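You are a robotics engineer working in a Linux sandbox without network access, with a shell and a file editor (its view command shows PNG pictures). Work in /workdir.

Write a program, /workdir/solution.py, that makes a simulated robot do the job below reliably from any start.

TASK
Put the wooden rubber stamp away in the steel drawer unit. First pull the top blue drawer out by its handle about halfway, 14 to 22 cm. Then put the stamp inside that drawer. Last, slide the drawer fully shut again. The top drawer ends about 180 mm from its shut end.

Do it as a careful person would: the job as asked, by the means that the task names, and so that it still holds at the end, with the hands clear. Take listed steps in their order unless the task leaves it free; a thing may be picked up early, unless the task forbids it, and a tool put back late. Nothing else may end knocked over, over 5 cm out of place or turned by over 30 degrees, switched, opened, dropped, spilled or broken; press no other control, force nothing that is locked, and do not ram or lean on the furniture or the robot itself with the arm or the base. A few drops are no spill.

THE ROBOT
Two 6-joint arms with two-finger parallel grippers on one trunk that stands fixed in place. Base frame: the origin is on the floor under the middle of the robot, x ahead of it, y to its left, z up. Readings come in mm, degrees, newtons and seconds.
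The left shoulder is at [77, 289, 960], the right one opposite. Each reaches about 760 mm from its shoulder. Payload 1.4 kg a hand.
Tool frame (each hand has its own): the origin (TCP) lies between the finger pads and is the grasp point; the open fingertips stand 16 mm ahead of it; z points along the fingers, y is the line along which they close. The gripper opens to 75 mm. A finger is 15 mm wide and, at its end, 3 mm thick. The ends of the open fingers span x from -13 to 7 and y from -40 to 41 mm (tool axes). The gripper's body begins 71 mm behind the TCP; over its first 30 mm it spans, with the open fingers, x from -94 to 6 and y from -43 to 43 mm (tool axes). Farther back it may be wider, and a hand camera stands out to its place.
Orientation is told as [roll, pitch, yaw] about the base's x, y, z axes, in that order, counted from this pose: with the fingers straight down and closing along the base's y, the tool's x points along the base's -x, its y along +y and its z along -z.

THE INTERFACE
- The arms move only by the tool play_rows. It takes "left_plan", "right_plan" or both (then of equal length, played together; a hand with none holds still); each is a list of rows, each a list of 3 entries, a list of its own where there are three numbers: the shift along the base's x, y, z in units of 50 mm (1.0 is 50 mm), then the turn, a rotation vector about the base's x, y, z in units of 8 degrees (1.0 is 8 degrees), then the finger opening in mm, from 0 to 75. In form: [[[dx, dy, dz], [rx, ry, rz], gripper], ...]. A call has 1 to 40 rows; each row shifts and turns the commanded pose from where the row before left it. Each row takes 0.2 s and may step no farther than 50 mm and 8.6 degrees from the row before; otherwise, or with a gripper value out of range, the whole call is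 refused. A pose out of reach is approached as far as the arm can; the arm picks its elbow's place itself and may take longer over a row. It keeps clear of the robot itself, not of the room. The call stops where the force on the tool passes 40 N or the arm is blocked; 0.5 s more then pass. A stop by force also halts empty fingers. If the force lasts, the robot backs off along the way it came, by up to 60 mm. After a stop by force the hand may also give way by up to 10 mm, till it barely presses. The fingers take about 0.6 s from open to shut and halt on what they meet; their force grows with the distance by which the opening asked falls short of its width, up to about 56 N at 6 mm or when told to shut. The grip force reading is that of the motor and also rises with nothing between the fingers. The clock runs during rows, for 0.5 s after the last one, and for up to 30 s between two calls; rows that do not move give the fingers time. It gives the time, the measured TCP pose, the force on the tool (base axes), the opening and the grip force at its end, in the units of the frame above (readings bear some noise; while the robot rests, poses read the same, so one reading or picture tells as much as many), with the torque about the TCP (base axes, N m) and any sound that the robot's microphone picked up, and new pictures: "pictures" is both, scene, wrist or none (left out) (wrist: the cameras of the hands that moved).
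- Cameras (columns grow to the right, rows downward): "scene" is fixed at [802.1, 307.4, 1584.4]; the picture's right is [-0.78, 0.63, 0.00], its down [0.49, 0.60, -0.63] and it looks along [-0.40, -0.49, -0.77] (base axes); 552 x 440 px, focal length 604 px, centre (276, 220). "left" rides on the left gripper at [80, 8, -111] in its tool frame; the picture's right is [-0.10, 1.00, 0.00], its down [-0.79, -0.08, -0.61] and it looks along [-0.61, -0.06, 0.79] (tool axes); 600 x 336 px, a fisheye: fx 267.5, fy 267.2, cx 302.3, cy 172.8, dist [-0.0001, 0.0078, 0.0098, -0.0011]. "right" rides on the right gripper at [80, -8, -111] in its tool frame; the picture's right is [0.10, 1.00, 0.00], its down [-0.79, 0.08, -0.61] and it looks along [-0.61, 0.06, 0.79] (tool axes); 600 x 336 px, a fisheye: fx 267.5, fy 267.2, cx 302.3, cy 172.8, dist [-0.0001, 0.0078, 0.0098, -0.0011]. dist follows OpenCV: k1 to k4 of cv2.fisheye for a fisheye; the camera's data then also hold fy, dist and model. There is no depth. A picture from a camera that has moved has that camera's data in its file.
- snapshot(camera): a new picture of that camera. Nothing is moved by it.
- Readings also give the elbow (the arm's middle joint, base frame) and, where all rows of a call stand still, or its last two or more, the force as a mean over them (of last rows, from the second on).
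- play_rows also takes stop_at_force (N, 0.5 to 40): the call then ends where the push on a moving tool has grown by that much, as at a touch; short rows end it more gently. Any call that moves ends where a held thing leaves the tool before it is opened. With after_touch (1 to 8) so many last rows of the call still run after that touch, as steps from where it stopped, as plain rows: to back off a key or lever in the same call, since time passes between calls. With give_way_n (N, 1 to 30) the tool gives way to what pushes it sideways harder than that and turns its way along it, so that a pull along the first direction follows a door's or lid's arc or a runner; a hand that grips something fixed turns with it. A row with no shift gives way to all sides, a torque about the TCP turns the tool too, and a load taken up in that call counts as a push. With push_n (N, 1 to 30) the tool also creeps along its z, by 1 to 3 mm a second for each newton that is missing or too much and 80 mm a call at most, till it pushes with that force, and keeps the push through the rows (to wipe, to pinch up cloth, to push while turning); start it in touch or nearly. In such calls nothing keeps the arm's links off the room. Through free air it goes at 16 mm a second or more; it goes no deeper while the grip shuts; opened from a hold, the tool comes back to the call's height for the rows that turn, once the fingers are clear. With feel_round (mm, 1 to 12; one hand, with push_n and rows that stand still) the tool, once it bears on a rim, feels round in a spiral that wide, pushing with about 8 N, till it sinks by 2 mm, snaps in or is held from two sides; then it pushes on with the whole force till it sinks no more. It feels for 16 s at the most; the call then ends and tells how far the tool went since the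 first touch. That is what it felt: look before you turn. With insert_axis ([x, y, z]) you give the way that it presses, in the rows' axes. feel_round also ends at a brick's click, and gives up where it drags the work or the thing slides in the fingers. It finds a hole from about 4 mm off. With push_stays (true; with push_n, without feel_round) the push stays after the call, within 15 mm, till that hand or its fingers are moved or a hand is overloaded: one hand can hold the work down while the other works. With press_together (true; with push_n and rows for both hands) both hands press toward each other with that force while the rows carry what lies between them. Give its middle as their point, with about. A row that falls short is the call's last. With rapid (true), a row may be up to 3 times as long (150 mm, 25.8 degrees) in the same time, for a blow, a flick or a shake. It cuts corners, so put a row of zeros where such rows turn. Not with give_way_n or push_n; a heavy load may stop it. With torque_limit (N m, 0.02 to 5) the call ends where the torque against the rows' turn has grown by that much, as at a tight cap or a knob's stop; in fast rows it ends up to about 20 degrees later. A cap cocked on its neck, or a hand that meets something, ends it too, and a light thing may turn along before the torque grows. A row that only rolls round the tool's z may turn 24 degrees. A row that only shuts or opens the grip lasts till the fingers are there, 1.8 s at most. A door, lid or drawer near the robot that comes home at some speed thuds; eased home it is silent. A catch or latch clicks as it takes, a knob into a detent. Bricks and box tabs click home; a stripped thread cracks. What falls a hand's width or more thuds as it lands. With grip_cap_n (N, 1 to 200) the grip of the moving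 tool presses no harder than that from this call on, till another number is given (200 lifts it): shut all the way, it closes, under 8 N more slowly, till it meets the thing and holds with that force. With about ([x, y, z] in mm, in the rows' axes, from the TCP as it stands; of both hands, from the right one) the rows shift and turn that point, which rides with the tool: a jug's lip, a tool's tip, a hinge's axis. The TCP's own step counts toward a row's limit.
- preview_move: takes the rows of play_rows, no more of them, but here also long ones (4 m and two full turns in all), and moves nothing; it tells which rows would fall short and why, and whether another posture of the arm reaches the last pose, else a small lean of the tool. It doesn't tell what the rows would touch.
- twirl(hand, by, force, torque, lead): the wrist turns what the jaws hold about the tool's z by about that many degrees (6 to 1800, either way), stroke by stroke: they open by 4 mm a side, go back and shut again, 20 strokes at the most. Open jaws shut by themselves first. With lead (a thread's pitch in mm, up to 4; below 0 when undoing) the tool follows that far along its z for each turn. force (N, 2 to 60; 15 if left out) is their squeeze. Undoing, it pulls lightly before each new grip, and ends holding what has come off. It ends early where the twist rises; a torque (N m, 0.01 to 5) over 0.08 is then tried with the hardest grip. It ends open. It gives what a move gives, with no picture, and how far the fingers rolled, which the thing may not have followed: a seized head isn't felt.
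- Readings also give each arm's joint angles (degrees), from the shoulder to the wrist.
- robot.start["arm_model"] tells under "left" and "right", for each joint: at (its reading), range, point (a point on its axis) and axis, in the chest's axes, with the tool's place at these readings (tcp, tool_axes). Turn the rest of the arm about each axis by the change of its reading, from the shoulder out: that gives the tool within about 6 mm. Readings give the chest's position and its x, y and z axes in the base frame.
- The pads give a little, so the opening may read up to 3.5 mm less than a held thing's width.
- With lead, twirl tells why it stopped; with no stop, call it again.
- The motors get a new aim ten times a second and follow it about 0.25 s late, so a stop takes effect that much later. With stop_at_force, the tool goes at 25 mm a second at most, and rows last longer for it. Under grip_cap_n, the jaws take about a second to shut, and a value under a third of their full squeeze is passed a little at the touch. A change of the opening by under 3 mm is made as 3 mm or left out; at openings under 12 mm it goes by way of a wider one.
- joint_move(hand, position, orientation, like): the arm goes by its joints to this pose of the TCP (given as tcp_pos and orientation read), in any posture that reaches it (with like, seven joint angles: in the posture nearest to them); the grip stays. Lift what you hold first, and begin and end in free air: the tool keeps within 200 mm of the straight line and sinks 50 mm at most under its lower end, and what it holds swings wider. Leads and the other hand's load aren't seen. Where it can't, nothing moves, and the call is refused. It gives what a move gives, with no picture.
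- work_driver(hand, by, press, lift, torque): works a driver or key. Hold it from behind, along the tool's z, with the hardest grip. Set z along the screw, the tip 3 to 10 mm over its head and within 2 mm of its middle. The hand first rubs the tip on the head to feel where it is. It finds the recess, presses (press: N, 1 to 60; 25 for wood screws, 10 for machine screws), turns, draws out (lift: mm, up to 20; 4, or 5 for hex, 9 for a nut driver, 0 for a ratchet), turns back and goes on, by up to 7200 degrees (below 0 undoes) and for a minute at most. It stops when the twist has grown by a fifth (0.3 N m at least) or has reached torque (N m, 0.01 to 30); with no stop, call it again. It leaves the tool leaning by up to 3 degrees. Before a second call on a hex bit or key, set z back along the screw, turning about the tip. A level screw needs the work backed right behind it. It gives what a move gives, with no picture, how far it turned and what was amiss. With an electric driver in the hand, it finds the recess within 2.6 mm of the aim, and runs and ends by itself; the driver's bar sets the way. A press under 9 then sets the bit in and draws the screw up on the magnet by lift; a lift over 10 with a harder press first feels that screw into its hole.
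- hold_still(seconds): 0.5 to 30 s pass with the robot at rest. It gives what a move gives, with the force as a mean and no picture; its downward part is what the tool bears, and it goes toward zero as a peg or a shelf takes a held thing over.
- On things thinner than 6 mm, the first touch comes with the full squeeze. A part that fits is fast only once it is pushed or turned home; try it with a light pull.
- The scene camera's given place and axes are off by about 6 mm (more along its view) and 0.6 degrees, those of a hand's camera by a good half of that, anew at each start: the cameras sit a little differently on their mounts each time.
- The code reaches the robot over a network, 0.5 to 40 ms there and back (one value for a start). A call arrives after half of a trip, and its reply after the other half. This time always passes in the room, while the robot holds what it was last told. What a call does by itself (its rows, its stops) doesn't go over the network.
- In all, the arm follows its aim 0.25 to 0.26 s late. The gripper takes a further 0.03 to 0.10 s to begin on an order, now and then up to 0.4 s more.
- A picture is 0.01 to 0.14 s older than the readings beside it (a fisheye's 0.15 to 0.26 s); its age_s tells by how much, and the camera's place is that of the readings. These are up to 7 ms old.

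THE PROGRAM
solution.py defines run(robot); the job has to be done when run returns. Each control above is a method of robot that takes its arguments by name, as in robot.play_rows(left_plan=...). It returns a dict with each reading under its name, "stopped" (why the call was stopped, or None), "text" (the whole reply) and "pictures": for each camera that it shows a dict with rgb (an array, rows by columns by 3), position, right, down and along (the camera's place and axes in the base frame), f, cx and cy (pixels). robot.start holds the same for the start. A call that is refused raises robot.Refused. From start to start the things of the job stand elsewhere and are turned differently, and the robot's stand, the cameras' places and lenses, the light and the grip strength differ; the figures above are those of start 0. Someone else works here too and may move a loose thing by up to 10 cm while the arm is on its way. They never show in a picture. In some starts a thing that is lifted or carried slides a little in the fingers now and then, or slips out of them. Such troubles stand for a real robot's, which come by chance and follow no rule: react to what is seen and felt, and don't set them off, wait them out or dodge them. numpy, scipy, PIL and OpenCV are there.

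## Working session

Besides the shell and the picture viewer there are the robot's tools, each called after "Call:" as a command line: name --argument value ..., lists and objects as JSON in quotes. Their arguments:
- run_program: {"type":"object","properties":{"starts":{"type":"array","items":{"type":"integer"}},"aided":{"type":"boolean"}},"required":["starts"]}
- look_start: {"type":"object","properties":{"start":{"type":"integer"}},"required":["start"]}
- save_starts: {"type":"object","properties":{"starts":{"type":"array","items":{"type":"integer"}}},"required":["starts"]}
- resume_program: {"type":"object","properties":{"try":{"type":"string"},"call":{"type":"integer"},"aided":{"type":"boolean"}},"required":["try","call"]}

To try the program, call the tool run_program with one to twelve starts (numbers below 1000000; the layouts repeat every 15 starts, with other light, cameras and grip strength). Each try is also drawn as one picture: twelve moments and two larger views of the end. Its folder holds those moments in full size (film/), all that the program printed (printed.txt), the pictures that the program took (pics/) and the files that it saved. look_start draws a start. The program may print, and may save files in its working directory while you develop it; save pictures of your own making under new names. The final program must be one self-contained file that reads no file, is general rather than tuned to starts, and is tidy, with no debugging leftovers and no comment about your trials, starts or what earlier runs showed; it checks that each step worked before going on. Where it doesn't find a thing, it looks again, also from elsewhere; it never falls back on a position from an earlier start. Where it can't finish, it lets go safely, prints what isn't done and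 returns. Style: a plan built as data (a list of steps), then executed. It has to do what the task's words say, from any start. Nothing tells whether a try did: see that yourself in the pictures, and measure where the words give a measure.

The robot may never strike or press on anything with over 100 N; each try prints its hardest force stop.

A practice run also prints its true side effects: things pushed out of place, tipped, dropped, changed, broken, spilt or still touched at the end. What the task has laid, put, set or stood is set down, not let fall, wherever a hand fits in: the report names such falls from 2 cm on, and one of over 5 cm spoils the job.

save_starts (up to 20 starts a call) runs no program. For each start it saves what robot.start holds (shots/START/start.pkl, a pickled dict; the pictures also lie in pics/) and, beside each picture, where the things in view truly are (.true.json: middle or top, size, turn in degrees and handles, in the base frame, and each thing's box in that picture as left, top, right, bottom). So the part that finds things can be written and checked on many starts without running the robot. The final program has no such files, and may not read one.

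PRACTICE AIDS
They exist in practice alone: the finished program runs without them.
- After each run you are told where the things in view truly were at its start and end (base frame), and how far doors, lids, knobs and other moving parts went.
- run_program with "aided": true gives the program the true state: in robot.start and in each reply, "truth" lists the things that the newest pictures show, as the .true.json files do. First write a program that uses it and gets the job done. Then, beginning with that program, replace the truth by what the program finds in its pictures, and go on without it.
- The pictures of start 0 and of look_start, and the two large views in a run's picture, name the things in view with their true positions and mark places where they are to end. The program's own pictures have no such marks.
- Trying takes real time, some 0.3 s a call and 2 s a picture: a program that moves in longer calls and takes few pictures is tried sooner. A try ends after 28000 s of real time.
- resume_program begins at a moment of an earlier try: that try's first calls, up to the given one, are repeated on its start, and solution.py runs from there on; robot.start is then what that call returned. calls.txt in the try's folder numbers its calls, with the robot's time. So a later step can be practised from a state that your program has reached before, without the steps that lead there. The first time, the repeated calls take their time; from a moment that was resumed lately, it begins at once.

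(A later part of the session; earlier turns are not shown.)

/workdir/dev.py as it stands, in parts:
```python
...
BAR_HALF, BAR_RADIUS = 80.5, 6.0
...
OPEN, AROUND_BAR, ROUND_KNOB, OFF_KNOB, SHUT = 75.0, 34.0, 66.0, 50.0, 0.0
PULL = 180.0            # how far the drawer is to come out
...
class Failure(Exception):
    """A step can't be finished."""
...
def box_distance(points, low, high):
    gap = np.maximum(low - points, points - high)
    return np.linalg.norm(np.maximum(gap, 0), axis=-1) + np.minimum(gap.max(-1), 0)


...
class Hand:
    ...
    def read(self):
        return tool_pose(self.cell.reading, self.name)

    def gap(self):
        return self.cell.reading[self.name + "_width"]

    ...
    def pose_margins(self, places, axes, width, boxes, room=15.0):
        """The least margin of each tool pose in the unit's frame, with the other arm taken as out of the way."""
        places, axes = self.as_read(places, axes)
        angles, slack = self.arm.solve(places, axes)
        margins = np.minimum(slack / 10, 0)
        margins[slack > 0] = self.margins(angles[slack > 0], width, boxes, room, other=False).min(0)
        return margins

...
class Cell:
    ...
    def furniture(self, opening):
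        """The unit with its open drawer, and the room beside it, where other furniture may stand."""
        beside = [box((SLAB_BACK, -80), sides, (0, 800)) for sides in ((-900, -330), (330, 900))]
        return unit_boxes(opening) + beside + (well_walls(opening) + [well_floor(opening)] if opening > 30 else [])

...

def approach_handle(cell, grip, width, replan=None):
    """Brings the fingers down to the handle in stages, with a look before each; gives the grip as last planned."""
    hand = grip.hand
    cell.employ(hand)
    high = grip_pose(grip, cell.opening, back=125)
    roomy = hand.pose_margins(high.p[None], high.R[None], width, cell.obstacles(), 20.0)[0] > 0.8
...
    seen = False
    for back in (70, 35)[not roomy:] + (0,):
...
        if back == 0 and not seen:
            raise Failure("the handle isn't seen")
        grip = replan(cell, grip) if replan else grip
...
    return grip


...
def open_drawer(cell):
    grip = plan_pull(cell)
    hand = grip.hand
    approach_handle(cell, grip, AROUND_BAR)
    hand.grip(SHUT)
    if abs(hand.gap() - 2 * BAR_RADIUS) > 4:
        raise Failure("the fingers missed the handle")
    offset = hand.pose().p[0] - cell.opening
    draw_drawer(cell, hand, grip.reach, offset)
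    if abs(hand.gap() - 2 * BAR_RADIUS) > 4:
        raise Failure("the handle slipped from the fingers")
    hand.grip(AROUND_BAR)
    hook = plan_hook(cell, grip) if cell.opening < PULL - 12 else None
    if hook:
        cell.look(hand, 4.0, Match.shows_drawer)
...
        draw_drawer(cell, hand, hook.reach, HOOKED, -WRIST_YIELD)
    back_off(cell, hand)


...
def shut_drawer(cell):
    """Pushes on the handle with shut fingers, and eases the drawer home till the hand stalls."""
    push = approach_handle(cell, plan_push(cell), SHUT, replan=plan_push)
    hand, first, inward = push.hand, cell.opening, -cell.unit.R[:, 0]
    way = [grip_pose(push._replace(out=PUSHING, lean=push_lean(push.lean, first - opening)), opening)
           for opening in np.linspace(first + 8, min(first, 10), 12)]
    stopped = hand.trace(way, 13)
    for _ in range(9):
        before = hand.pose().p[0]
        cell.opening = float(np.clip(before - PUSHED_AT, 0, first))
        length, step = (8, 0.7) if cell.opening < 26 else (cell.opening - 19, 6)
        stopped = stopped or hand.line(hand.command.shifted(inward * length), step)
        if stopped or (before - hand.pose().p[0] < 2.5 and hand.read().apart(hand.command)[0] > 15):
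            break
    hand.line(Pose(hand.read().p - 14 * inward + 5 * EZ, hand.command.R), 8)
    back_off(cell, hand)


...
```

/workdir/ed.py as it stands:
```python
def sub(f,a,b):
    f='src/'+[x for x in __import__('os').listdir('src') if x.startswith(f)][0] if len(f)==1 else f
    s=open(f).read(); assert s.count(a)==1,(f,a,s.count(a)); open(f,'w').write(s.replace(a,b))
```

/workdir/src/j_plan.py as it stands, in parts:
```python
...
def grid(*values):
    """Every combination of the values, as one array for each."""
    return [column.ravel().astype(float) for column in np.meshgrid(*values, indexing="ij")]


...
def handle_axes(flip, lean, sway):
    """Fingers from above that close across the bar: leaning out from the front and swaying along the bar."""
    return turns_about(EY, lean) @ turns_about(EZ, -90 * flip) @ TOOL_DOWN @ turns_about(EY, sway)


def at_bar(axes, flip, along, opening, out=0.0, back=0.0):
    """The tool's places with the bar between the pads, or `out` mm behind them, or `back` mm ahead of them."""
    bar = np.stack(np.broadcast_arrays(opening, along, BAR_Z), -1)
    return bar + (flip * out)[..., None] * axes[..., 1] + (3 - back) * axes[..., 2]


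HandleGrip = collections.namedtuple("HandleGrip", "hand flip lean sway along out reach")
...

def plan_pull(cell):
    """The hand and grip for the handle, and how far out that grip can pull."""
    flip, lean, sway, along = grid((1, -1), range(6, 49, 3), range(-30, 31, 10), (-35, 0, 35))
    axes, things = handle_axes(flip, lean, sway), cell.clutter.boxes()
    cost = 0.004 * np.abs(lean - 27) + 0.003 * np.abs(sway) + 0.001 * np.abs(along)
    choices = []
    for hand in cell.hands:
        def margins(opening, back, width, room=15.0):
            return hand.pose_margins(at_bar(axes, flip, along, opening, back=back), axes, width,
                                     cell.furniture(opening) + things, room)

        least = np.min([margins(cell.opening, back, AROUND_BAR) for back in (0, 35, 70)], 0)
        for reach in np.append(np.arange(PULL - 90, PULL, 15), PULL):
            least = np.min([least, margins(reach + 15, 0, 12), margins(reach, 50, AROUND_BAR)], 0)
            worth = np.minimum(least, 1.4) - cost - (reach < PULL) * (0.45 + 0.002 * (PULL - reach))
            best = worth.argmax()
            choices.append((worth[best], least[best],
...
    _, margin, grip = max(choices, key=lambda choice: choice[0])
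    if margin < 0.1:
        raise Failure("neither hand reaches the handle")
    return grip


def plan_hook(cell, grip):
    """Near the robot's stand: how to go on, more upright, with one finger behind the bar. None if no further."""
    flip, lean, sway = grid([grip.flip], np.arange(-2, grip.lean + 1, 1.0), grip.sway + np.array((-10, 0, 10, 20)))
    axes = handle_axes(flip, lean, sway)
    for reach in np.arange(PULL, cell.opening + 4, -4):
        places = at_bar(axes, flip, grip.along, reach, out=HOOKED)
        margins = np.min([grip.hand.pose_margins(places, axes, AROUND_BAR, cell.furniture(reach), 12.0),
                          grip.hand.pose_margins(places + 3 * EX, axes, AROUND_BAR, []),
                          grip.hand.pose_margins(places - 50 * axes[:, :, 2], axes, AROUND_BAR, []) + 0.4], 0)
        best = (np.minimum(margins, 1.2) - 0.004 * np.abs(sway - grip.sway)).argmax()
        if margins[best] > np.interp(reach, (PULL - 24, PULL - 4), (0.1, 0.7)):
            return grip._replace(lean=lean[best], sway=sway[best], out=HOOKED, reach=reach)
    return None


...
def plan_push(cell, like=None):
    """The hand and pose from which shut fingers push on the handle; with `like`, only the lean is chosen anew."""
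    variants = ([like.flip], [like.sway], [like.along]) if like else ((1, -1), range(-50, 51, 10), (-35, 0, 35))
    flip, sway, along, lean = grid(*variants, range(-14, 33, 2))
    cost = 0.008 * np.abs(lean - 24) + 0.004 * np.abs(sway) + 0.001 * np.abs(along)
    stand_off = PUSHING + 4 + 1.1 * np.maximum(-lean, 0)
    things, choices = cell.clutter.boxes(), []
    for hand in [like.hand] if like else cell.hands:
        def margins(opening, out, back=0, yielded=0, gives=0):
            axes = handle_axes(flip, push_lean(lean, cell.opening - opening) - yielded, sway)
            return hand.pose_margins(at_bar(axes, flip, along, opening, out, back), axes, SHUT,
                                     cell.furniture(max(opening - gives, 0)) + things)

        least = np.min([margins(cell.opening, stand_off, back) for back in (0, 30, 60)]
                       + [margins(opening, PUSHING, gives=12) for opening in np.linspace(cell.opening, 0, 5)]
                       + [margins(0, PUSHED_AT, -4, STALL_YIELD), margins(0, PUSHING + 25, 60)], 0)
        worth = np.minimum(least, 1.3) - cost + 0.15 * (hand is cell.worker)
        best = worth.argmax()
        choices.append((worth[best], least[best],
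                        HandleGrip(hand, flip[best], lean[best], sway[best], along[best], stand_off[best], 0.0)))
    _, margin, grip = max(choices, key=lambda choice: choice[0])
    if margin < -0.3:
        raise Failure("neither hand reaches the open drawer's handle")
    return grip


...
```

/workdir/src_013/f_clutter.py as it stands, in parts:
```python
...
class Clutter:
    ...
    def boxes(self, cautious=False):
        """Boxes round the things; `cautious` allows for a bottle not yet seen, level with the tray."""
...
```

```bash
cd /workdir && export OMP_NUM_THREADS=1; python - <<'E'
from ed import sub
sub('a','''    gap = np.maximum(low - points, points - high)
    return np.linalg.norm(np.maximum(gap, 0), axis=-1) + np.minimum(gap.max(-1), 0)
''','''    """How far points are from a box; below 0 inside it."""
    gaps = [np.maximum(float(low[i]) - points[..., i], points[..., i] - float(high[i])) for i in range(3)]
    return np.sqrt(sum(np.maximum(gap, 0) ** 2 for gap in gaps)) + np.minimum(np.max(gaps, 0), 0)
''')
s=open('src/j_plan.py').read();a=s.index('def plan_pull');b=s.index('def plan_hook')
s=s[:a]+'''def grip_variants(like, sways, leans):
    """Grips to choose from, as arrays of flip, sway, along and lean; with `like`, only the lean is free."""
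    if like:
        return grid([like.flip], [like.sway], [like.along], leans)
    return grid((1, -1), sways, (-35, 0, 35), leans)


def plan_pull(cell, like=None):
    """The hand and grip for the handle, and how far out that grip can pull."""
    flip, sway, along, lean = grip_variants(like, range(-30, 31, 10), range(6, 49, 3))
    axes, things = handle_axes(flip, lean, sway), cell.clutter.boxes()
    cost = 0.004 * np.abs(lean - 27) + 0.003 * np.abs(sway) + 0.001 * np.abs(along)
    choices = []
    for hand in [like.hand] if like else cell.hands:
        def margins(opening, back, width):
            return hand.pose_margins(at_bar(axes, flip, along, opening, back=back), axes, width,
                                     cell.furniture(opening) + things)

        least = np.min([margins(cell.opening, back, AROUND_BAR) for back in (0, 35, 70)], 0)
        for reach in np.arange(PULL - 90, PULL + 1, 15):
            least = np.min([least, margins(reach + 15, 0, 2 * BAR_RADIUS), margins(reach + 3, 53, AROUND_BAR)], 0)
            worth = np.minimum(least, 1.4) - cost - (reach < PULL) * (0.45 + 0.002 * (PULL - reach))
            best = worth.argmax()
            choices.append((worth[best], least[best],
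                            HandleGrip(hand, flip[best], lean[best], sway[best], along[best], 0.0, reach)))
    _, margin, grip = max(choices, key=lambda choice: choice[0])
    if margin < 0.1:
        raise Failure("neither hand reaches the handle")
    return grip


'''+s[b:]
open('src/j_plan.py','w').write(s)
sub('j','''    """The hand and pose from which shut fingers push on the handle; with `like`, only the lean is chosen anew."""
    variants = ([like.flip], [like.sway], [like.along]) if like else ((1, -1), range(-50, 51, 10), (-35, 0, 35))
    flip, sway, along, lean = grid(*variants, range(-14, 33, 2))
''','''    """The hand and pose from which shut fingers push on the handle."""
    flip, sway, along, lean = grip_variants(like, range(-50, 51, 10), range(-14, 33, 2))
''')
sub('k','''def approach_handle(cell, grip, width, replan=None):
    """Brings the fingers down to the handle in stages, with a look before each; gives the grip as last planned."""
    hand = grip.hand
''','''def approach_handle(cell, plan, width):
    """Brings the fingers down to the handle in stages, looking and planning anew before each; gives the grip."""
    grip = plan(cell)
    hand = grip.hand
''')
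sub('k','grip = replan(cell, grip) if replan else grip','grip = plan(cell, like=grip)')
sub('k','''    grip = plan_pull(cell)
    hand = grip.hand
    approach_handle(cell, grip, AROUND_BAR)
''','''    grip = approach_handle(cell, plan_pull, AROUND_BAR)
    hand = grip.hand
''')
sub('k','approach_handle(cell, plan_push(cell), SHUT, replan=plan_push)','approach_handle(cell, plan_push, SHUT)')
E
./build.sh dev; (python sim.py 0 1 2 3 4 5 6 7 > o1.txt 2>&1 &) ; python sim.py 8 9 10 11 12 13 14; sleep 12; cat o1.txt; cat src/d_search.py src/e_stamp.py src/f_clutter.py
```

```text
8 [0 0] standing None OK op 179 t 100 cpu 5 [ 43. 130. 607.] {}
9 [0 0] standing None OK op 179 t 98 cpu 9 [ 43. 130. 607.] {}
10 [0 0] standing None OK op 179 t 95 cpu 7 [ 43. 130. 607.] {('shut', 'stand'): (11, 'right')}
11 [0 0] standing None OK op 179 t 91 cpu 6 [ 43. -70. 607.] {}
12 [0 0] standing None OK op 179 t 103 cpu 4 [ 27. 130. 607.] {('open', 'unit'): (9, (2, 42, [-2.0, 1.0, 630.0])), ('shut', 'unit'): (10, (2, 33, [185.0, -34.0, 627.0]))}
13 [0 0] standing None OK op 181 t 94 cpu 10 [ 28. 130. 607.] {('open', 'unit'): (11, (2, 32, [-1.0, 0.0, 629.0]))}
14 [0 0] standing None OK op 179 t 95 cpu 6 [ 59. 120. 607.] {}
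0 [0 0] standing None OK op 179 t 98 cpu 8 [ 43. 130. 607.] {}
1 [0 0] standing None OK op 180 t 96 cpu 9 [ 44. 120. 607.] {('open', 'unit'): (9, (2, 29, [115.0, -0.0, 628.0])), ('shut', 'unit'): (6, (2, 49, [186.0, 1.0, 627.0]))}
2 [0 0] standing None OK op 179 t 95 cpu 6 [ 43. 130. 607.] {('shut', 'stand'): (15, 'left')}
3 [0 0] standing None OK op 179 t 95 cpu 5 [ 43. 130. 607.] {('shut', 'unit'): (10, (2, 45, [184.0, -35.0, 627.0]))}
4 [0 0] standing None OK op 179 t 90 cpu 4 [  43. -130.  607.] {}
5 [0 0] standing None OK op 179 t 99 cpu 3 [ 43. 130. 607.] {('shut', 'unit'): (10, (2, 49, [185.0, -35.0, 627.0]))}
6 [0 0] standing None OK op 160 t 98 cpu 7 [ 34. 140. 607.] {('open', 'unit'): (4, (2, 33, [175.0, 2.0, 643.0])), ('shut', 'stand'): (11, 'right'), ('shut', 'unit'): (-6, (2, 49, [160.0, 0.0, 629.0]))}
7 [0 0] standing None OK op 179 t 95 cpu 6 [ 43. 130. 607.] {}
def face_evidence(view, pixels):
    """How well pixels go with the unit's blue front, its grey top and its grey sides."""
    light, blue_red, blue_green, green_red = (
        sample(layer, pixels) for layer in (view.light, view.blue_red, view.blue_green, view.green_red))
    blue = (blue_red > 0.4) & (blue_green > 0.12) & (green_red > 0.45 * blue_green)
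    green = (green_red > 0.1) & (blue_green < -0.04)
    red = green_red < -0.15
    bright = ~blue & ~green & ~red & (light > np.log(100))
    front = 3.0 * blue - 2.0 * green - 1.0 * bright - 1.0 * red
    top = 0.7 * bright + 0.7 * red - 2.0 * green - 3.0 * blue
    side = -0.5 * green - 0.3 * bright - 0.5 * red
    return np.stack([front, side, top], -1)


def rough_unit_poses(views, count):
    """The floor poses of the unit that explain the colours of the views best."""
    low, high = box((SLAB_BACK, FRONT_U), (-SLAB_HALF, SLAB_HALF), (FRONTS_BOTTOM, TOP_Z))
    probes = []
    for view in views:
        rows, columns = np.mgrid[5:view.usable.shape[0]:13, 5:view.usable.shape[1]:13]
        pixels = np.stack([columns.ravel(), rows.ravel()], -1).astype(float)
        pixels = pixels[view.shows(pixels)]
        probes.append((view.camera.p, view.rays(pixels) @ view.camera.R.T, face_evidence(view, pixels)))

    def scores(places, yaw):
        total, axes = np.zeros(len(places)), turn(yaw * EZ)
        for origin, rays, evidence in probes:
            origins = ((origin - places) @ axes).astype(np.float32)[:, None]
            local = (rays @ axes).astype(np.float32)
            depth, face = ray_box(origins, local, low.astype(np.float32), high.astype(np.float32))
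            face = np.where((face == 0) & (local[:, 0] > 0), 1, face)
            total += (evidence[np.arange(len(rays)), face] * np.isfinite(depth)).sum(1)
        return total

    def best_place(xs, ys, yaw):
        places = np.array(list(itertools.product(xs, ys, [0.0])))
        total = scores(places, yaw)
        return total.max(), *places[total.argmax(), :2], yaw

    coarse = sorted((best_place(np.arange(100, 750, 45.0), np.arange(-540, 550, 45.0), yaw)
                     for yaw in np.radians(np.arange(60, 301, 15))), reverse=True)
    near = np.arange(-36, 37, 9.0)
    fine = [max(best_place(x + near, y + near, yaw + more) for more in np.radians(np.arange(-9, 10, 3)))
            for _, x, y, yaw in coarse[:count]]
    return [floor_pose(*found[1:]) for found in sorted(fine, reverse=True)]


def surveyed_unit(sightings):
    """The unit's floor pose from (view, camera pose in the unit's frame, weight) sightings."""
    def misfit(x, y, yaw):
        place, errors = floor_pose(x, y, yaw), []
        for view, camera, weight in sightings:
            seen = place @ camera
            if view.mount is None:
                errors += [(seen.p - view.camera.p) / 9, turn_between(view.camera.R, seen.R) / np.radians(0.6)]
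            else:
                errors += [((seen @ view.mount.inverse()).p - view.tool.p) / 7,
                           turn_between(view.camera.R, seen.R) / np.radians(2.5)]
            errors[-2:] = [weight * error for error in errors[-2:]]
        return np.concatenate(errors)

    view, camera, _ = max(sightings, key=lambda sighting: sighting[2])
    first = view.camera @ camera.inverse()
    middle = first((0, 0, BAR_Z))
    guess = (middle[0], middle[1], np.arctan2(first.R[1, 0], first.R[0, 0]))
    return floor_pose(*least_squares(lambda numbers: misfit(*numbers), guess, loss="soft_l1", x_scale=(5, 5, 0.01)).x)


def find_unit(views):
    """The unit's floor pose and the sightings that show it, or None where no view shows it clearly."""
    fits = [UnitFit(view) for view in views]
    for place in rough_unit_poses(views, 3):
        for shift, degrees in ((22, 4), (10, 3)):
            sightings = []
            for fit in fits:
                view = fit.view
                match = fit.solve(place.inverse() @ view.camera, 0, shift, degrees, 0, tries=6)
                count, edges = match.fitting.sum(), EdgePoints(view, match.camera, 0, 6)
                if count > 60 and match.share() > 0.5 and (edges.kind != LIGHT).sum() > 25:
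                    sightings.append((view, match.camera, min(1.0, count / 200)))
            if not sightings:
                break
            place = surveyed_unit(sightings)
        if any(weight > 0.6 for _, _, weight in sightings):
            return place, sightings
    return None


# ---------------------------------------------------------------- finding the stamp

def ring(radius, z, count=16):
    angles = np.arange(count) * 2 * np.pi / count
    return np.stack([radius * np.cos(angles), radius * np.sin(angles), np.full(count, float(z))], -1)


def brick(half_x, ys, zs):
    return np.array(list(itertools.product((-half_x, half_x), ys, zs)), float)


# The stamp's parts, each as the corners of a convex body. The origin is the middle of the knob,
# z points up the grip and x along the block. All but the label and the rubber die are of wood.
KNOB = np.vstack([ring(KNOB_RADIUS * np.cos(up), KNOB_RADIUS * np.sin(up), 20)
                  for up in np.radians(range(-30, 91, 15))] + [ring(6.5, -25)])
NECK = np.vstack([ring(8.5, -44), ring(6.5, -25)])
BLOCK = brick(31, (-13.5, 13.5), (-57, -44))
LABEL = brick(26.5, (13.5,), (-57, -47))
DIE = brick(29, (-12, 12), (-62, -57))
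STAMP_POINTS = np.vstack([KNOB, NECK, BLOCK, DIE])
SOLE = np.array([[(x, y, -57.0) for x in range(-30, 31, 5)] for y in range(-18, 19, 6)])     # lines along the block
STAMP_MIDDLE = np.array([0.0, 0.0, -28.0])
RESTS = [("standing", np.eye(3))] + [(kind, turn_deg(axis, side * degrees)) for side in (1, -1)
                                     for kind, axis, degrees in (("on its side", EX, 87), ("on its end", EY, 72))]


def wood_share(view):
    """Per pixel, from 0 to 1: how much it has the colour of the stamp's wood."""
    warm, yellow = -view.green_red, -view.blue_green
    wooden = (warm > 0.35 * yellow) & (warm < 1.45 * yellow) & (warm < 0.5) & (yellow < 0.72)
    return (np.clip((warm + yellow - 0.13) / 0.34, 0, 1) * wooden).astype(np.float32)


def centroid(image):
    moments = cv2.moments(image)
    return np.array([moments["m10"], moments["m01"]]) / (moments["m00"] + 1e-6)


class StampFit:
    """Matches the stamp's outline with one patch of wood colour in a view."""

    def __init__(self, view, camera, wood, patch, seen):
        self.view, self.camera = view, camera
        rows, columns = np.nonzero(patch)
        self.middle = np.array([columns.mean(), rows.mean()])
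        margin = int(1.2 * np.sqrt(len(rows))) + 6
        self.corner = np.maximum([columns.min() - margin, rows.min() - margin], 0)
        window = np.s_[self.corner[1]:rows.max() + margin, self.corner[0]:columns.max() + margin]
        self.zoom = int(np.clip(90 / np.sqrt(len(rows)), 1, 4))
        self.wood, self.seen = (cv2.resize(layer[window].astype(np.float32), None, fx=self.zoom, fy=self.zoom)
                                for layer in (wood * cv2.dilate(patch, np.ones((5, 5), np.uint8)), seen))
        self.wood *= self.seen
        self.area = self.wood.sum()

    def outline(self, stamp):
        """Where wood would show with the stamp at this pose; the parts are painted from far to near."""
        _, side, height = stamp.inverse()(self.camera.p)
        grip, block = [(KNOB, 1), (NECK, 1)], [(BLOCK, 1)] + ([(LABEL, 0)] if side > LABEL[0, 1] else [])
        parts = grip + block + [(DIE, 0)] if height < BLOCK[0, 2] else block + grip
        drawn = np.zeros(self.wood.shape, np.uint8)
        for corners, wooden in parts:
            pixels = (self.view.pixels(self.camera, stamp(corners)) - self.corner + 0.5) * self.zoom - 0.5
            cv2.fillConvexPoly(drawn, cv2.convexHull(np.round(pixels * 8).astype(np.int32)), wooden, cv2.LINE_8, 3)
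        return drawn > 0

    def overlap(self, stamp):
        drawn = self.outline(stamp)
        common = self.wood[drawn].sum()
        return common / (self.seen[drawn].sum() + self.area - common + 1e-6)

    def share_seen(self, stamp):
        return float(sample(self.seen, (self.view.pixels(self.camera, stamp(STAMP_POINTS)) - self.corner) * self.zoom).mean())

    def resting(self, support_z, rest, yaw):
        """The stamp at rest on a level surface, with the middle of its outline on that of the patch."""
        axes = turn(yaw * EZ) @ rest
        middle = axes @ STAMP_MIDDLE
        height = support_z - (STAMP_POINTS @ axes.T)[:, 2].min() + middle[2]

        def under(pixel):
            ray = self.camera.R @ self.view.rays(pixel)
            return Pose(self.camera.p + ray * (height - self.camera.p[2]) / min(ray[2], -1e-3) - middle, axes)

        drawn = self.outline(under(self.middle)) * self.seen
        return under(self.middle + (centroid(self.wood) - centroid(drawn)) / self.zoom if drawn.any() else self.middle)

    def refine(self, stamp, moves, costs=None):
        """Pattern search along `moves` (rows of shift and turn); `costs` hold it near where it began."""
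        costs = np.zeros(len(moves)) if costs is None else np.asarray(costs)

        def score(amounts):
            return self.overlap(stamp.nudged(amounts @ moves, stamp.p)) - costs @ amounts ** 2

        amounts = np.zeros(len(moves))
        best = score(amounts)
        for size in (2, 1, 0.5, 0.25, 0.12):
            for _ in range(8):
                before = best
                for step in size * np.vstack([np.eye(len(moves)), -np.eye(len(moves))]):
                    tried = score(amounts + step)
                    if tried > best:
                        best, amounts = tried, amounts + step
                if best <= before:
                    break
        return stamp.nudged(amounts @ moves, stamp.p), best

    def at_rest(self, support_z):
        """The best pose at rest on a surface: (overlap, kind of rest, pose)."""
        sight = self.camera.R @ self.view.rays(self.middle)
        moves = np.array([[3, 0, 0, 0, 0, 0], [0, 3, 0, 0, 0, 0], [0, 0, 0, 0, 0, 0.15], [*(3 * sight), 0, 0, 0]])
        found = []
        for kind, rest in RESTS:
            guesses = [self.resting(support_z, rest, yaw) for yaw in np.radians(range(0, 360, 20))]
            overlaps = np.array([self.overlap(guess) for guess in guesses])
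            peaks = overlaps * (overlaps >= np.maximum(np.roll(overlaps, 1), np.roll(overlaps, -1)))
            for index in np.argsort(peaks + overlaps)[-3 if kind == "standing" else -2:]:
                stamp, overlap = self.refine(guesses[index], moves, (0, 0, 0, 0.004))
                found.append((overlap, kind, stamp))
        return max(found, key=lambda fit: fit[0])


def wood_patches(view, camera):
    """A StampFit for each of the larger patches of wood colour in a view."""
    wood = wood_share(view)
    mask = cv2.morphologyEx(((wood > 0.5) & (view.usable > 0)).astype(np.uint8), cv2.MORPH_OPEN, np.ones((2, 2)))
    robot = (view.light < np.log(75)) & (np.abs(view.blue_red) < 0.2) & (view.mount is None)
    seen = (view.usable > 0) & ~(cv2.morphologyEx(robot.astype(np.uint8), cv2.MORPH_OPEN, np.ones((7, 7))) > 0)
    count, labels, stats, _ = cv2.connectedComponentsWithStats(cv2.dilate(mask, np.ones((5, 5), np.uint8)))
    patches = [mask * (labels == label) for label in 1 + np.argsort(-stats[1:, cv2.CC_STAT_AREA])[:8]]
    return [StampFit(view, camera, wood, patch, seen) for patch in patches if patch.sum() >= 60]


StampSighting = collections.namedtuple("StampSighting", "pose rest in_drawer overlap share_seen distance")


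def find_stamp(view, camera, opening):
    """The stamp at rest on the unit's top or in its drawer, or None."""
    supports = [(False, TOP_Z, box((SLAB_BACK, SLAB_FRONT + 15), (-SLAB_HALF - 15, SLAB_HALF + 15), (0, 2000)))]
    if opening > 60:
        supports.append((True, FLOOR_Z, box((WELL_BACK + opening, WELL_FRONT + opening), (-WELL_HALF, WELL_HALF), (0, 2000))))
    found = []
    for fit in wood_patches(view, camera):
        for in_drawer, support_z, region in supports:
            guess = fit.resting(support_z, np.eye(3), 0.0)
            if box_distance(guess.p, *region) > 40 or fit.overlap(guess) < 0.15:
                continue
            overlap, rest, stamp = fit.at_rest(support_z)
            middle = stamp(STAMP_MIDDLE)
            hidden = any(ray_box(camera.p, middle - camera.p, *part)[0] < 1 for part in unit_boxes(opening)[1:3])
            if overlap > 0.55 and not hidden and box_distance(middle, *region) < 0:
                found.append(StampSighting(stamp, rest, in_drawer, overlap, fit.share_seen(stamp),
                                           np.linalg.norm(stamp.p - camera.p)))
    return max(found, key=lambda sighting: sighting.overlap * min(1, sighting.share_seen + 0.3), default=None)


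def follow_stamp(view, camera, guess):
    """The stamp's pose near where it is expected, whether it rests or is held, and the overlap with the picture."""
    wood, near = wood_share(view), np.zeros(view.usable.shape, np.uint8)
    cv2.fillConvexPoly(near, cv2.convexHull(view.pixels(camera, guess(STAMP_POINTS)).astype(np.int32)), 1)
    patch = (wood > 0.5) * view.usable * cv2.dilate(near, np.ones((51, 51), np.uint8))
    if patch.sum() < 200:
        return guess, 0.0
    across = unit(np.cross(guess.p - camera.p, camera.R[:, 1]))
    shifts = np.array([across, unit(np.cross(across, guess.p - camera.p)), unit(guess.p - camera.p)])
    moves = np.block([[3 * shifts, np.zeros((3, 3))], [np.zeros((3, 3)), 0.1 * guess.R.T]])
    return StampFit(view, camera, wood, patch, view.usable).refine(guess, moves, (0, 0, 0.004, 0.003, 0.003, 0.001))


# ---------------------------------------------------------------- other things on the unit and in the drawer

def plane_grid(us, vs):
    return np.stack(np.meshgrid(us, vs, [0.0], indexing="ij"), -1)[:, :, 0]


class Clutter:
    """Gathers where the red tray and the spray bottle stand on the unit's top."""

    def __init__(self):
        self.grid = plane_grid(np.arange(SLAB_BACK, SLAB_FRONT, 6), np.arange(-SLAB_HALF, SLAB_HALF, 6))
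        self.tray = np.zeros(self.grid.shape[:2], bool)
        self.bottle_votes = np.zeros(self.grid.shape[:2], np.float32)

    def add(self, view, camera):
        if camera.p[2] < TOP_Z + 140:
            return
        warm, yellow = -view.green_red, -view.blue_green
        red = (warm > 0.45) & (yellow < 0.35 * warm)
        orange = (warm > 0.35) & (yellow > 0.55) & (yellow > 0.6 * warm)
        white = (np.abs(view.blue_red) < 0.3) & (np.abs(view.blue_green) < 0.12) & (view.light > np.log(90))
        cold = view.green_red > 0.13

        def share(mask, heights):
            pixels = view.pixels(camera, self.grid[:, :, None] + np.outer(TOP_Z + np.array(heights), EZ))
            return sample((mask & (view.usable > 0)).astype(np.float32), pixels).mean(-1)

        columns = (share(red, (6, 25, 45, 64)) > 0.9).astype(np.uint8)
        self.tray &= share(white, (0, 6, 25)) < 0.9
        self.tray |= cv2.morphologyEx(columns, cv2.MORPH_OPEN, np.ones((4, 4))) > 0
        body = (130, 150, 170, 190)
        collar = share(cv2.dilate(orange.astype(np.uint8), np.ones((3, 3))) > 0, (212, 218, 224))
        votes = collar * share(white, body) - share(cold | red, body + (218, 255))
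        self.bottle_votes += cv2.GaussianBlur(votes.astype(np.float32), (0, 0), 1.0)

    def boxes(self, cautious=False):
        """Boxes round the things; `cautious` allows for a bottle not yet seen, level with the tray."""
        found = []
        if self.tray.any():
            cells = self.grid[self.tray]
            found.append((cells.min(0) + (-12, -12, TOP_Z), cells.max(0) + (12, 12, TOP_Z + 72)))
        if self.bottle_votes.max() > 0.4:
            middle = self.grid.reshape(-1, 3)[self.bottle_votes.argmax()]
            found.append((middle + (-65, -50, TOP_Z), middle + (65, 50, TOP_Z + 275)))
        elif cautious and found:
            found.append(box((SLAB_BACK, found[0][1][0] - 40), (-SLAB_HALF, SLAB_HALF), (TOP_Z, TOP_Z + 275)))
        return found


class DrawerFloor:
    """Gathers which parts of the drawer's floor are bare, in the frame of the shut drawer."""

    CELL = 2.0

    def __init__(self):
        self.us = np.arange(WELL_FRONT - 230, WELL_FRONT, self.CELL)
        self.vs = np.arange(-WELL_HALF, WELL_HALF, self.CELL)
        self.marks = np.zeros((len(self.us), len(self.vs)), np.float32)
        self.seen = np.zeros(self.marks.shape, bool)

    def add(self, view, camera, opening):
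        points = plane_grid(self.us + opening, self.vs) + FLOOR_Z * EZ
        pixels = view.pixels(camera, points)
        seen = view.shows(pixels)
        for part in unit_boxes(opening)[1:3] + well_walls(opening):
            seen &= ray_box(camera.p, points - camera.p, *part)[0] > 1
        seen = cv2.erode(seen.astype(np.uint8), np.ones((9, 9)), borderValue=0) > 0
        light = sample(view.light, pixels)
        detail = np.abs(cv2.GaussianBlur(light, (0, 0), 0.8) - cv2.GaussianBlur(light, (0, 0), 2.0))
        marks = np.clip(detail / 0.02 - 0.75, 0, 1) * (sample(wood_share(view), pixels) < 0.2)
        self.marks = np.where(seen & ~self.seen, marks, self.marks)
        self.seen |= seen

    def unsteadiness(self, soles):
        """For soles (..., lines, points, 3): 0 on bare floor, 0.5 across other things, 1 with one long side on them."""
        marks = np.where(self.seen, self.marks, 0.06).astype(np.float32)
        cells = (soles[..., 1::-1] - (self.vs[0], self.us[0])) / self.CELL
        near, under = (sample(cv2.GaussianBlur(marks, (0, 0), blur / self.CELL), cells).max(-1) for blur in (8, 3))
        return np.minimum(3 * near.max(-1), 0.5) + np.ptp(np.clip(under - 0.1, 0, 0.5), axis=-1)
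```

```bash
cd /workdir && ls && wc -l src/*.py && cat build.sh && cat src/k_job.py
```

```text
build.sh
cache
cal.py
cal2.py
common.py
dbg.py
dev.py
e1.py
e2.py
e3.py
e4.py
e5.py
e6.py
e7.py
e8.py
e9.py
ed.py
f1.py
f2.py
f3.py
k1.py
k2.py
kin.py
lib0.py
lk.py
m_left_a.png
m_left_b.png
m_right_a.png
m_right_b.png
m_scene_a.png
m_scene_b.png
mont.py
o1.txt
o2.txt
off.py
p1.py
p2.py
p3.py
p4.py
pics
plan1.py
q1.py
q10.py
q11.py
q12.py
q13.py
q14.py
q15.py
q16.py
q17.pkl
q17.py
q18.py
q19.py
q2.py
q20.py
q21.py
q22.py
q23.py
q24.py
q25.py
q26.py
q3.py
q4.py
q5.py
q6.py
q7.py
q8.py
q9.py
r1.py
r2.py
r3.py
r4.py
r5.py
runs
shots
sim.py
sim2.py
sim3.py
sim4.py
sm.sh
solution.py
src
src_013
start0
t.png
t2.png
t2.py
tab.py
v1.py
z1.py
z_dev.py
  165 src/a_head.py
   94 src/b_view.py
  204 src/c_unit.py
   88 src/d_search.py
  168 src/e_stamp.py
   81 src/f_clutter.py
  103 src/g_arm.py
  195 src/h_hand.py
   68 src/i_cell.py
  235 src/j_plan.py
  351 src/k_job.py
 1752 total
#!/bin/bash
cd /workdir; cat src/[a-z]_*.py > dev.py
if [ "$1" = dev ]; then cat dev.py z_dev.py > solution.py; fi
if [ "$1" = final ]; then cp dev.py solution.py; fi
# ---------------------------------------------------------------- looking

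def survey(cell):
    """Finds the unit and what stands on it; where it isn't seen, the hands look from other places."""
    for yaw, tilt in ((None, None), (0, 20), (35, 15), (-35, 15)):
        if yaw is not None:
            for hand in cell.hands:
                hand.line(Pose((*hand.command.p[:2], 1070), hand.command.R), 25)
                axes = turn_deg(EZ, yaw) @ turn_deg(EY, -tilt) @ TOOL_DOWN
                hand.line(Pose((330, 0.75 * hand.arm.base[1], 1070), axes), 25, rest=1)
        views = [cell.view(camera) for camera in ("scene",) + HANDS]
        found = find_unit(views)
        if found:
            break
    else:
        raise Failure("the drawer unit isn't seen")
    cell.unit, sightings = found
    cameras = {view.name: camera for view, camera, _ in sightings}
    cell.scene_camera = cameras.get("scene", cell.unit.inverse() @ views[0].camera)
    cell.clutter.add(views[0], cell.scene_camera)
    for hand, view in zip(cell.hands, views[1:]):
        if hand.name in cameras:
            hand.learn(view, cameras[hand.name])
            cell.clutter.add(view, cameras[hand.name])
    cell.stamp = find_stamp(views[0], cell.scene_camera, cell.opening)


def drawer_floor(cell):
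    """Points on the part of the drawer's floor that is out."""
    us = np.linspace(SLAB_FRONT + 30, max(WELL_FRONT + cell.opening - 20, SLAB_FRONT + 40), 3)
    return plane_grid(us, np.linspace(-165, 165, 7)).reshape(-1, 3) + FLOOR_Z * EZ


def unit_top(back):
    """Points on the unit's top, from its front edge to `back`."""
    return plane_grid(np.linspace(back, SLAB_FRONT, 4), np.linspace(-200, 200, 5)).reshape(-1, 3) + TOP_Z * EZ


def look_over(cell, targets, avoid, **options):
    """Takes a hand to where it sees the points `targets`, away from the places `avoid`, and looks."""
    hand, pose = plan_view(cell, targets, avoid)
    cell.employ(hand)
    hand.travel(hand.aim(pose), hand.width)
    return cell.look(hand, **options)


def below(cell, place):
    """Points round the spot under a place, on the unit's top or on its drawer's floor."""
    surface = drawer_floor(cell) if place[0] > SLAB_FRONT else unit_top(-450)
    return surface[np.argsort(np.linalg.norm((surface - place)[:, :2], axis=1))[:9]]


def locate_stamp(cell, near):
    """Finds the stamp with the fixed camera, or else with a hand: first at the place `near`, then in others."""
    cell.stamp, places = cell.look_for_stamp(), []
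    for targets in (below(cell, near), unit_top(-330), drawer_floor(cell),
                    unit_top(-450), drawer_floor(cell), unit_top(-250)):
        if cell.stamp:
            return
        view, camera, _ = look_over(cell, targets, places)
        places.append(camera.p)
        cell.stamp = find_stamp(view, camera, cell.opening)
    if not cell.stamp:
        raise Failure("the stamp isn't seen on the unit or in its drawer")


# ---------------------------------------------------------------- the drawer

def approach_handle(cell, plan, width):
    """Brings the fingers down to the handle in stages, looking and planning anew before each; gives the grip."""
    grip = plan(cell)
    hand = grip.hand
    cell.employ(hand)
    high = grip_pose(grip, cell.opening, back=125)
    roomy = hand.pose_margins(high.p[None], high.R[None], width, cell.obstacles(), 20.0)[0] > 0.8
    hand.travel(hand.aim(high if roomy else grip_pose(grip, cell.opening, back=70)), width)
    seen = False
    for back in (70, 35)[not roomy:] + (0,):
        seen |= cell.look(hand, 3.0 * (cell.opening > 0), Match.shows_drawer)[2]
        if back == 0 and not seen:
            raise Failure("the handle isn't seen")
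        grip = plan(cell, like=grip)
        hand.settle(grip_pose(grip, cell.opening, back), 2.5 if back == 0 else 5.0)
    return grip


def draw_drawer(cell, hand, target, offset, lean=0.0):
    """Leads the hand along the runners; the handle is `offset` mm behind the TCP while the arm bears no load."""
    outward, axes = cell.unit.R[:, 0], turn_deg(cell.unit.R[:, 1], lean) @ hand.command.R
    for _ in range(4):
        missing = target - cell.opening
        if abs(missing) < 4:
            break
        before = cell.opening
        stopped = hand.line(Pose(hand.command.p + missing * outward, axes), 14)
        cell.opening = max(0.0, hand.pose().p[0] - offset - STRETCH * np.sign(missing))
        if stopped == OUT_OF_REACH:
            break
        if stopped or (abs(missing) > 35 and abs(cell.opening - before) < 5):
            raise Failure(f"the drawer doesn't move ({stopped or 'the hand stays behind'})")
    hand.relax()


def open_drawer(cell):
    grip = approach_handle(cell, plan_pull, AROUND_BAR)
    hand = grip.hand
    hand.grip(SHUT)
    if abs(hand.gap() - 2 * BAR_RADIUS) > 4:
        raise Failure("the fingers missed the handle")
    offset = hand.pose().p[0] - cell.opening
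    draw_drawer(cell, hand, grip.reach, offset)
    if abs(hand.gap() - 2 * BAR_RADIUS) > 4:
        raise Failure("the handle slipped from the fingers")
    hand.grip(AROUND_BAR)
    hook = plan_hook(cell, grip) if cell.opening < PULL - 12 else None
    if hook:
        cell.look(hand, 4.0, Match.shows_drawer)
        hand.move(grip_pose(hook, cell.opening), 5)
        draw_drawer(cell, hand, hook.reach, HOOKED, -WRIST_YIELD)
    back_off(cell, hand)


def drawer_is_half_out(cell):
    """Measures the opening from above, and notes what lies in the drawer."""
    places = []
    for _ in range(3):
        view, camera, found = look_over(cell, drawer_floor(cell), places,
                                        slide=10.0 + 30.0 * len(places), enough=Match.measures_opening)
        places.append(camera.p)
        if found:
            cell.floor.add(view, camera, cell.opening)
            return PULL_RANGE[0] < cell.opening < PULL_RANGE[1]
    return False


def shut_drawer(cell):
    """Pushes on the handle with shut fingers, and eases the drawer home till the hand stalls."""
    push = approach_handle(cell, plan_push, SHUT)
    hand, first, inward = push.hand, cell.opening, -cell.unit.R[:, 0]
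    way = [grip_pose(push._replace(out=PUSHING, lean=push_lean(push.lean, first - opening)), opening)
           for opening in np.linspace(first + 8, min(first, 10), 12)]
    stopped = hand.trace(way, 13)
    for _ in range(9):
        before = hand.pose().p[0]
        cell.opening = float(np.clip(before - PUSHED_AT, 0, first))
        length, step = (8, 0.7) if cell.opening < 26 else (cell.opening - 19, 6)
        stopped = stopped or hand.line(hand.command.shifted(inward * length), step)
        if stopped or (before - hand.pose().p[0] < 2.5 and hand.read().apart(hand.command)[0] > 15):
            break
    hand.line(Pose(hand.read().p - 14 * inward + 5 * EZ, hand.command.R), 8)
    back_off(cell, hand)


def drawer_is_shut(cell):
    front = np.array([(0, v, z) for v in (-150, 0, 150) for z in (BAR_Z, TOP_Z)], float)
    found, places = cell.look(cell.worker, 8.0, Match.measures_opening)[2], []
    while not found and len(places) < 2:
        _, camera, found = look_over(cell, front + 20 * EX, places, slide=30.0, enough=Match.measures_opening)
        places.append(camera.p)
    return found and cell.opening < 5


# ---------------------------------------------------------------- the stamp

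def reach_stamp(cell):
    """Brings a hand round the knob, with a look before each stage; None if the stamp is no longer there."""
    hand, axes = plan_pick(cell, cell.stamp)
    cell.employ(hand)
    stages = pick_way(cell.stamp, pick_pose(cell.stamp, axes))
    hand.travel(hand.aim(stages[0]), pick_width(cell.stamp))
    for stage in range(1, len(stages)):
        view, camera, _ = cell.look(hand)
        expected, cell.stamp = cell.stamp, find_stamp(view, camera, cell.opening)
        if not cell.stamp or cell.stamp.rest != expected.rest or cell.stamp.pose.apart(expected.pose)[0] > 18:
            return None
        hand.settle(pick_way(cell.stamp, pick_pose(cell.stamp, axes))[stage], 4.0)
    view, camera, _ = cell.look(hand)
    pose, overlap = follow_stamp(view, camera, cell.stamp.pose)
    if overlap < 0.6 or pose.apart(cell.stamp.pose)[0] > 14:
        cell.stamp = None
        return None
    cell.stamp = cell.stamp._replace(pose=pose)
    hand.settle(pick_pose(cell.stamp, axes), 2.5)
    return hand


def take_stamp(cell):
    """Grips the stamp by its knob; gives the hand that holds it."""
    near = cell.stamp.pose.p if cell.stamp else unit_top(-330).mean(0)
    cell.stamp = None
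    for _ in range(5):
        if not cell.stamp:
            locate_stamp(cell, near)
        near = cell.stamp.pose.p
        hand = reach_stamp(cell)
        if hand:
            hand.grip(SHUT)
            if holds_knob(hand):
                hand.held, hand.trail = hand.pose().inverse() @ cell.stamp.pose, []
                return hand
            cell.stamp = None
        back_off(cell, cell.worker)
    raise Failure("the stamp couldn't be gripped")


def holds_knob(hand):
    return 2 * KNOB_RADIUS - 9 < hand.gap() < 2 * KNOB_RADIUS + 4


def watch_stamp(cell, hand):
    """Corrects the hand's pose, and notes how the stamp sits in the fingers now."""
    view, camera, _ = cell.look(hand)
    if hand.gap() < 8:
        raise Failure("the stamp slipped from the fingers")
    tool = hand.pose()
    sights = (tool @ hand.held)(STAMP_POINTS) - camera.p
    if all(ray_box(camera.p, sights, *wall)[0].min() > 1 for wall in well_walls(cell.opening)):
        pose, overlap = follow_stamp(view, camera, tool @ hand.held)
        if overlap > 0.65:
            hand.held = tool.inverse() @ pose


def stamp_bottom(hand):
    return (hand.pose() @ hand.held)(STAMP_POINTS)[:, 2].min()


def lower_onto(hand, support_z):
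    """Lowers the held stamp till it bears on a level surface, and takes the load off the arm."""
    def height():
        return stamp_bottom(hand) - support_z

    def lag():
        return hand.read().p[2] - hand.command.p[2]

    stopped = height() > 20 and hand.line(hand.command.shifted((16 - height()) * EZ), 10)
    free_lag = np.clip(lag(), 1, 5)
    for _ in range(9):
        if stopped or height() < -12 or lag() - free_lag > (3 if height() < 8 else 6):
            break
        stopped = hand.line(hand.command.shifted(-4 * EZ), 3)
    hand.relax()
    hand.held = None


def stow_stamp(cell):
    hand = take_stamp(cell)
    level = hand.pose().R
    lift = TOP_Z + CARRY_ABOVE - cell.stamp.pose(STAMP_POINTS)[:, 2].min()
    cell.stamp = None
    hand.settle(hand.pose().shifted((lift + 4) * EZ), 7.0)
    watch_stamp(cell, hand)
    goal, _, margin = plan_set_down(cell, hand, hand.held, level)
    if margin < 0:
        raise Failure("no room for the hand in the drawer")
    hand.trail = plan_carry(cell, hand, goal.shifted((TOP_Z + CARRY_ABOVE + 4 - FLOOR_Z) * EZ))
    hand.check(hand.trace(hand.trail, 18))
    for rise in (150, 80, 25):
        watch_stamp(cell, hand)
        hand.settle(goal.shifted(rise * EZ), 5.0)
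    lower_onto(hand, FLOOR_Z)
    back_off(cell, hand)


def stamp_is_in_drawer(cell):
    view, camera, _ = cell.look(cell.worker)
    cell.stamp = find_stamp(view, camera, cell.opening)
    if not cell.stamp:
        locate_stamp(cell, cell.worker.pose().p)
    return cell.stamp.in_drawer


# ---------------------------------------------------------------- letting go

def back_off(cell, hand):
    """Opens the fingers and draws them clear of the handle or the stamp."""
    pose = hand.pose()
    if pose.p[0] > cell.opening + FRONT_U:
        ahead = (np.array([cell.opening, pose.p[1], BAR_Z]) - pose.p) @ pose.R[:, 2]
        width, way, length = AROUND_BAR, -pose.R[:, 2], 50 - ahead
    elif pose.p[0] > SLAB_FRONT:
        width, way, length = OFF_KNOB, EZ, TOP_Z + 60 - pose.p[2]
    else:
        width, way, length = ROUND_KNOB, EZ, TOP_Z + 115 - pose.p[2]
    if length > 10:
        if hand.width < width and hand.gap() > 5:
            hand.grip(width)
        hand.line(hand.read().shifted(cell.unit.R @ way * length), 16)


def let_go(cell):
    """Draws the hand clear. A held stamp is set down first: in the drawer if it is inside, else where it was taken."""
    hand = cell.worker
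    if hand is None:
        return
    hand.relax()
    if hand.held is not None and hand.gap() > 8:
        if hand.trail and stamp_bottom(hand) > PANEL_TOP - 30:
            nearest = np.argmin([hand.pose().apart(pose)[0] for pose in hand.trail])
            hand.trace([hand.pose()] + hand.trail[nearest::-1], 15)
        lower_onto(hand, TOP_Z if hand.pose().p[0] < SLAB_FRONT else FLOOR_Z)
    hand.held = None
    back_off(cell, hand)


def clear_hands(cell):
    for hand in cell.hands:
        hand.park()


def hands_are_clear(cell):
    return all(hand.parked for hand in cell.hands)


# ---------------------------------------------------------------- the plan

Step = collections.namedtuple("Step", "goal act check tries needs_last")

PLAN = [
    Step("find the drawer unit", survey, lambda cell: cell.unit is not None, tries=1, needs_last=False),
    Step("pull the top drawer half out", open_drawer, drawer_is_half_out, tries=4, needs_last=False),
    Step("put the stamp in the drawer", stow_stamp, stamp_is_in_drawer, tries=6, needs_last=True),
    Step("slide the drawer shut", shut_drawer, drawer_is_shut, tries=3, needs_last=False),
    Step("take the hands clear", clear_hands, hands_are_clear, tries=2, needs_last=False),
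]


def attempt(cell, goal, action):
    """Gives what the action gives; after a failure it lets go and gives None."""
    for act in (action, let_go):
        try:
            return act(cell)
        except (Failure, cell.robot.Refused) as trouble:
            print(f"{goal}: {trouble}")
    return None


def run(robot):
    """Works through the plan. A step is repeated till its check passes, after the one before if that has come undone."""
    cell, index, tried = Cell(robot), 0, collections.Counter()
    while index < len(PLAN) and tried[index] < PLAN[index].tries:
        step = PLAN[index]
        tried[index] += 1
        attempt(cell, step.goal, step.act)
        if attempt(cell, step.goal, step.check):
            index += 1
        elif step.needs_last and not attempt(cell, step.goal, PLAN[index - 1].check):
            index -= 1
    if index == len(PLAN):
        print("The stamp is in the top drawer, and the drawer is shut.")
    else:
        print("Not done: " + "; ".join(step.goal for step in PLAN[index:]) + ".")
```

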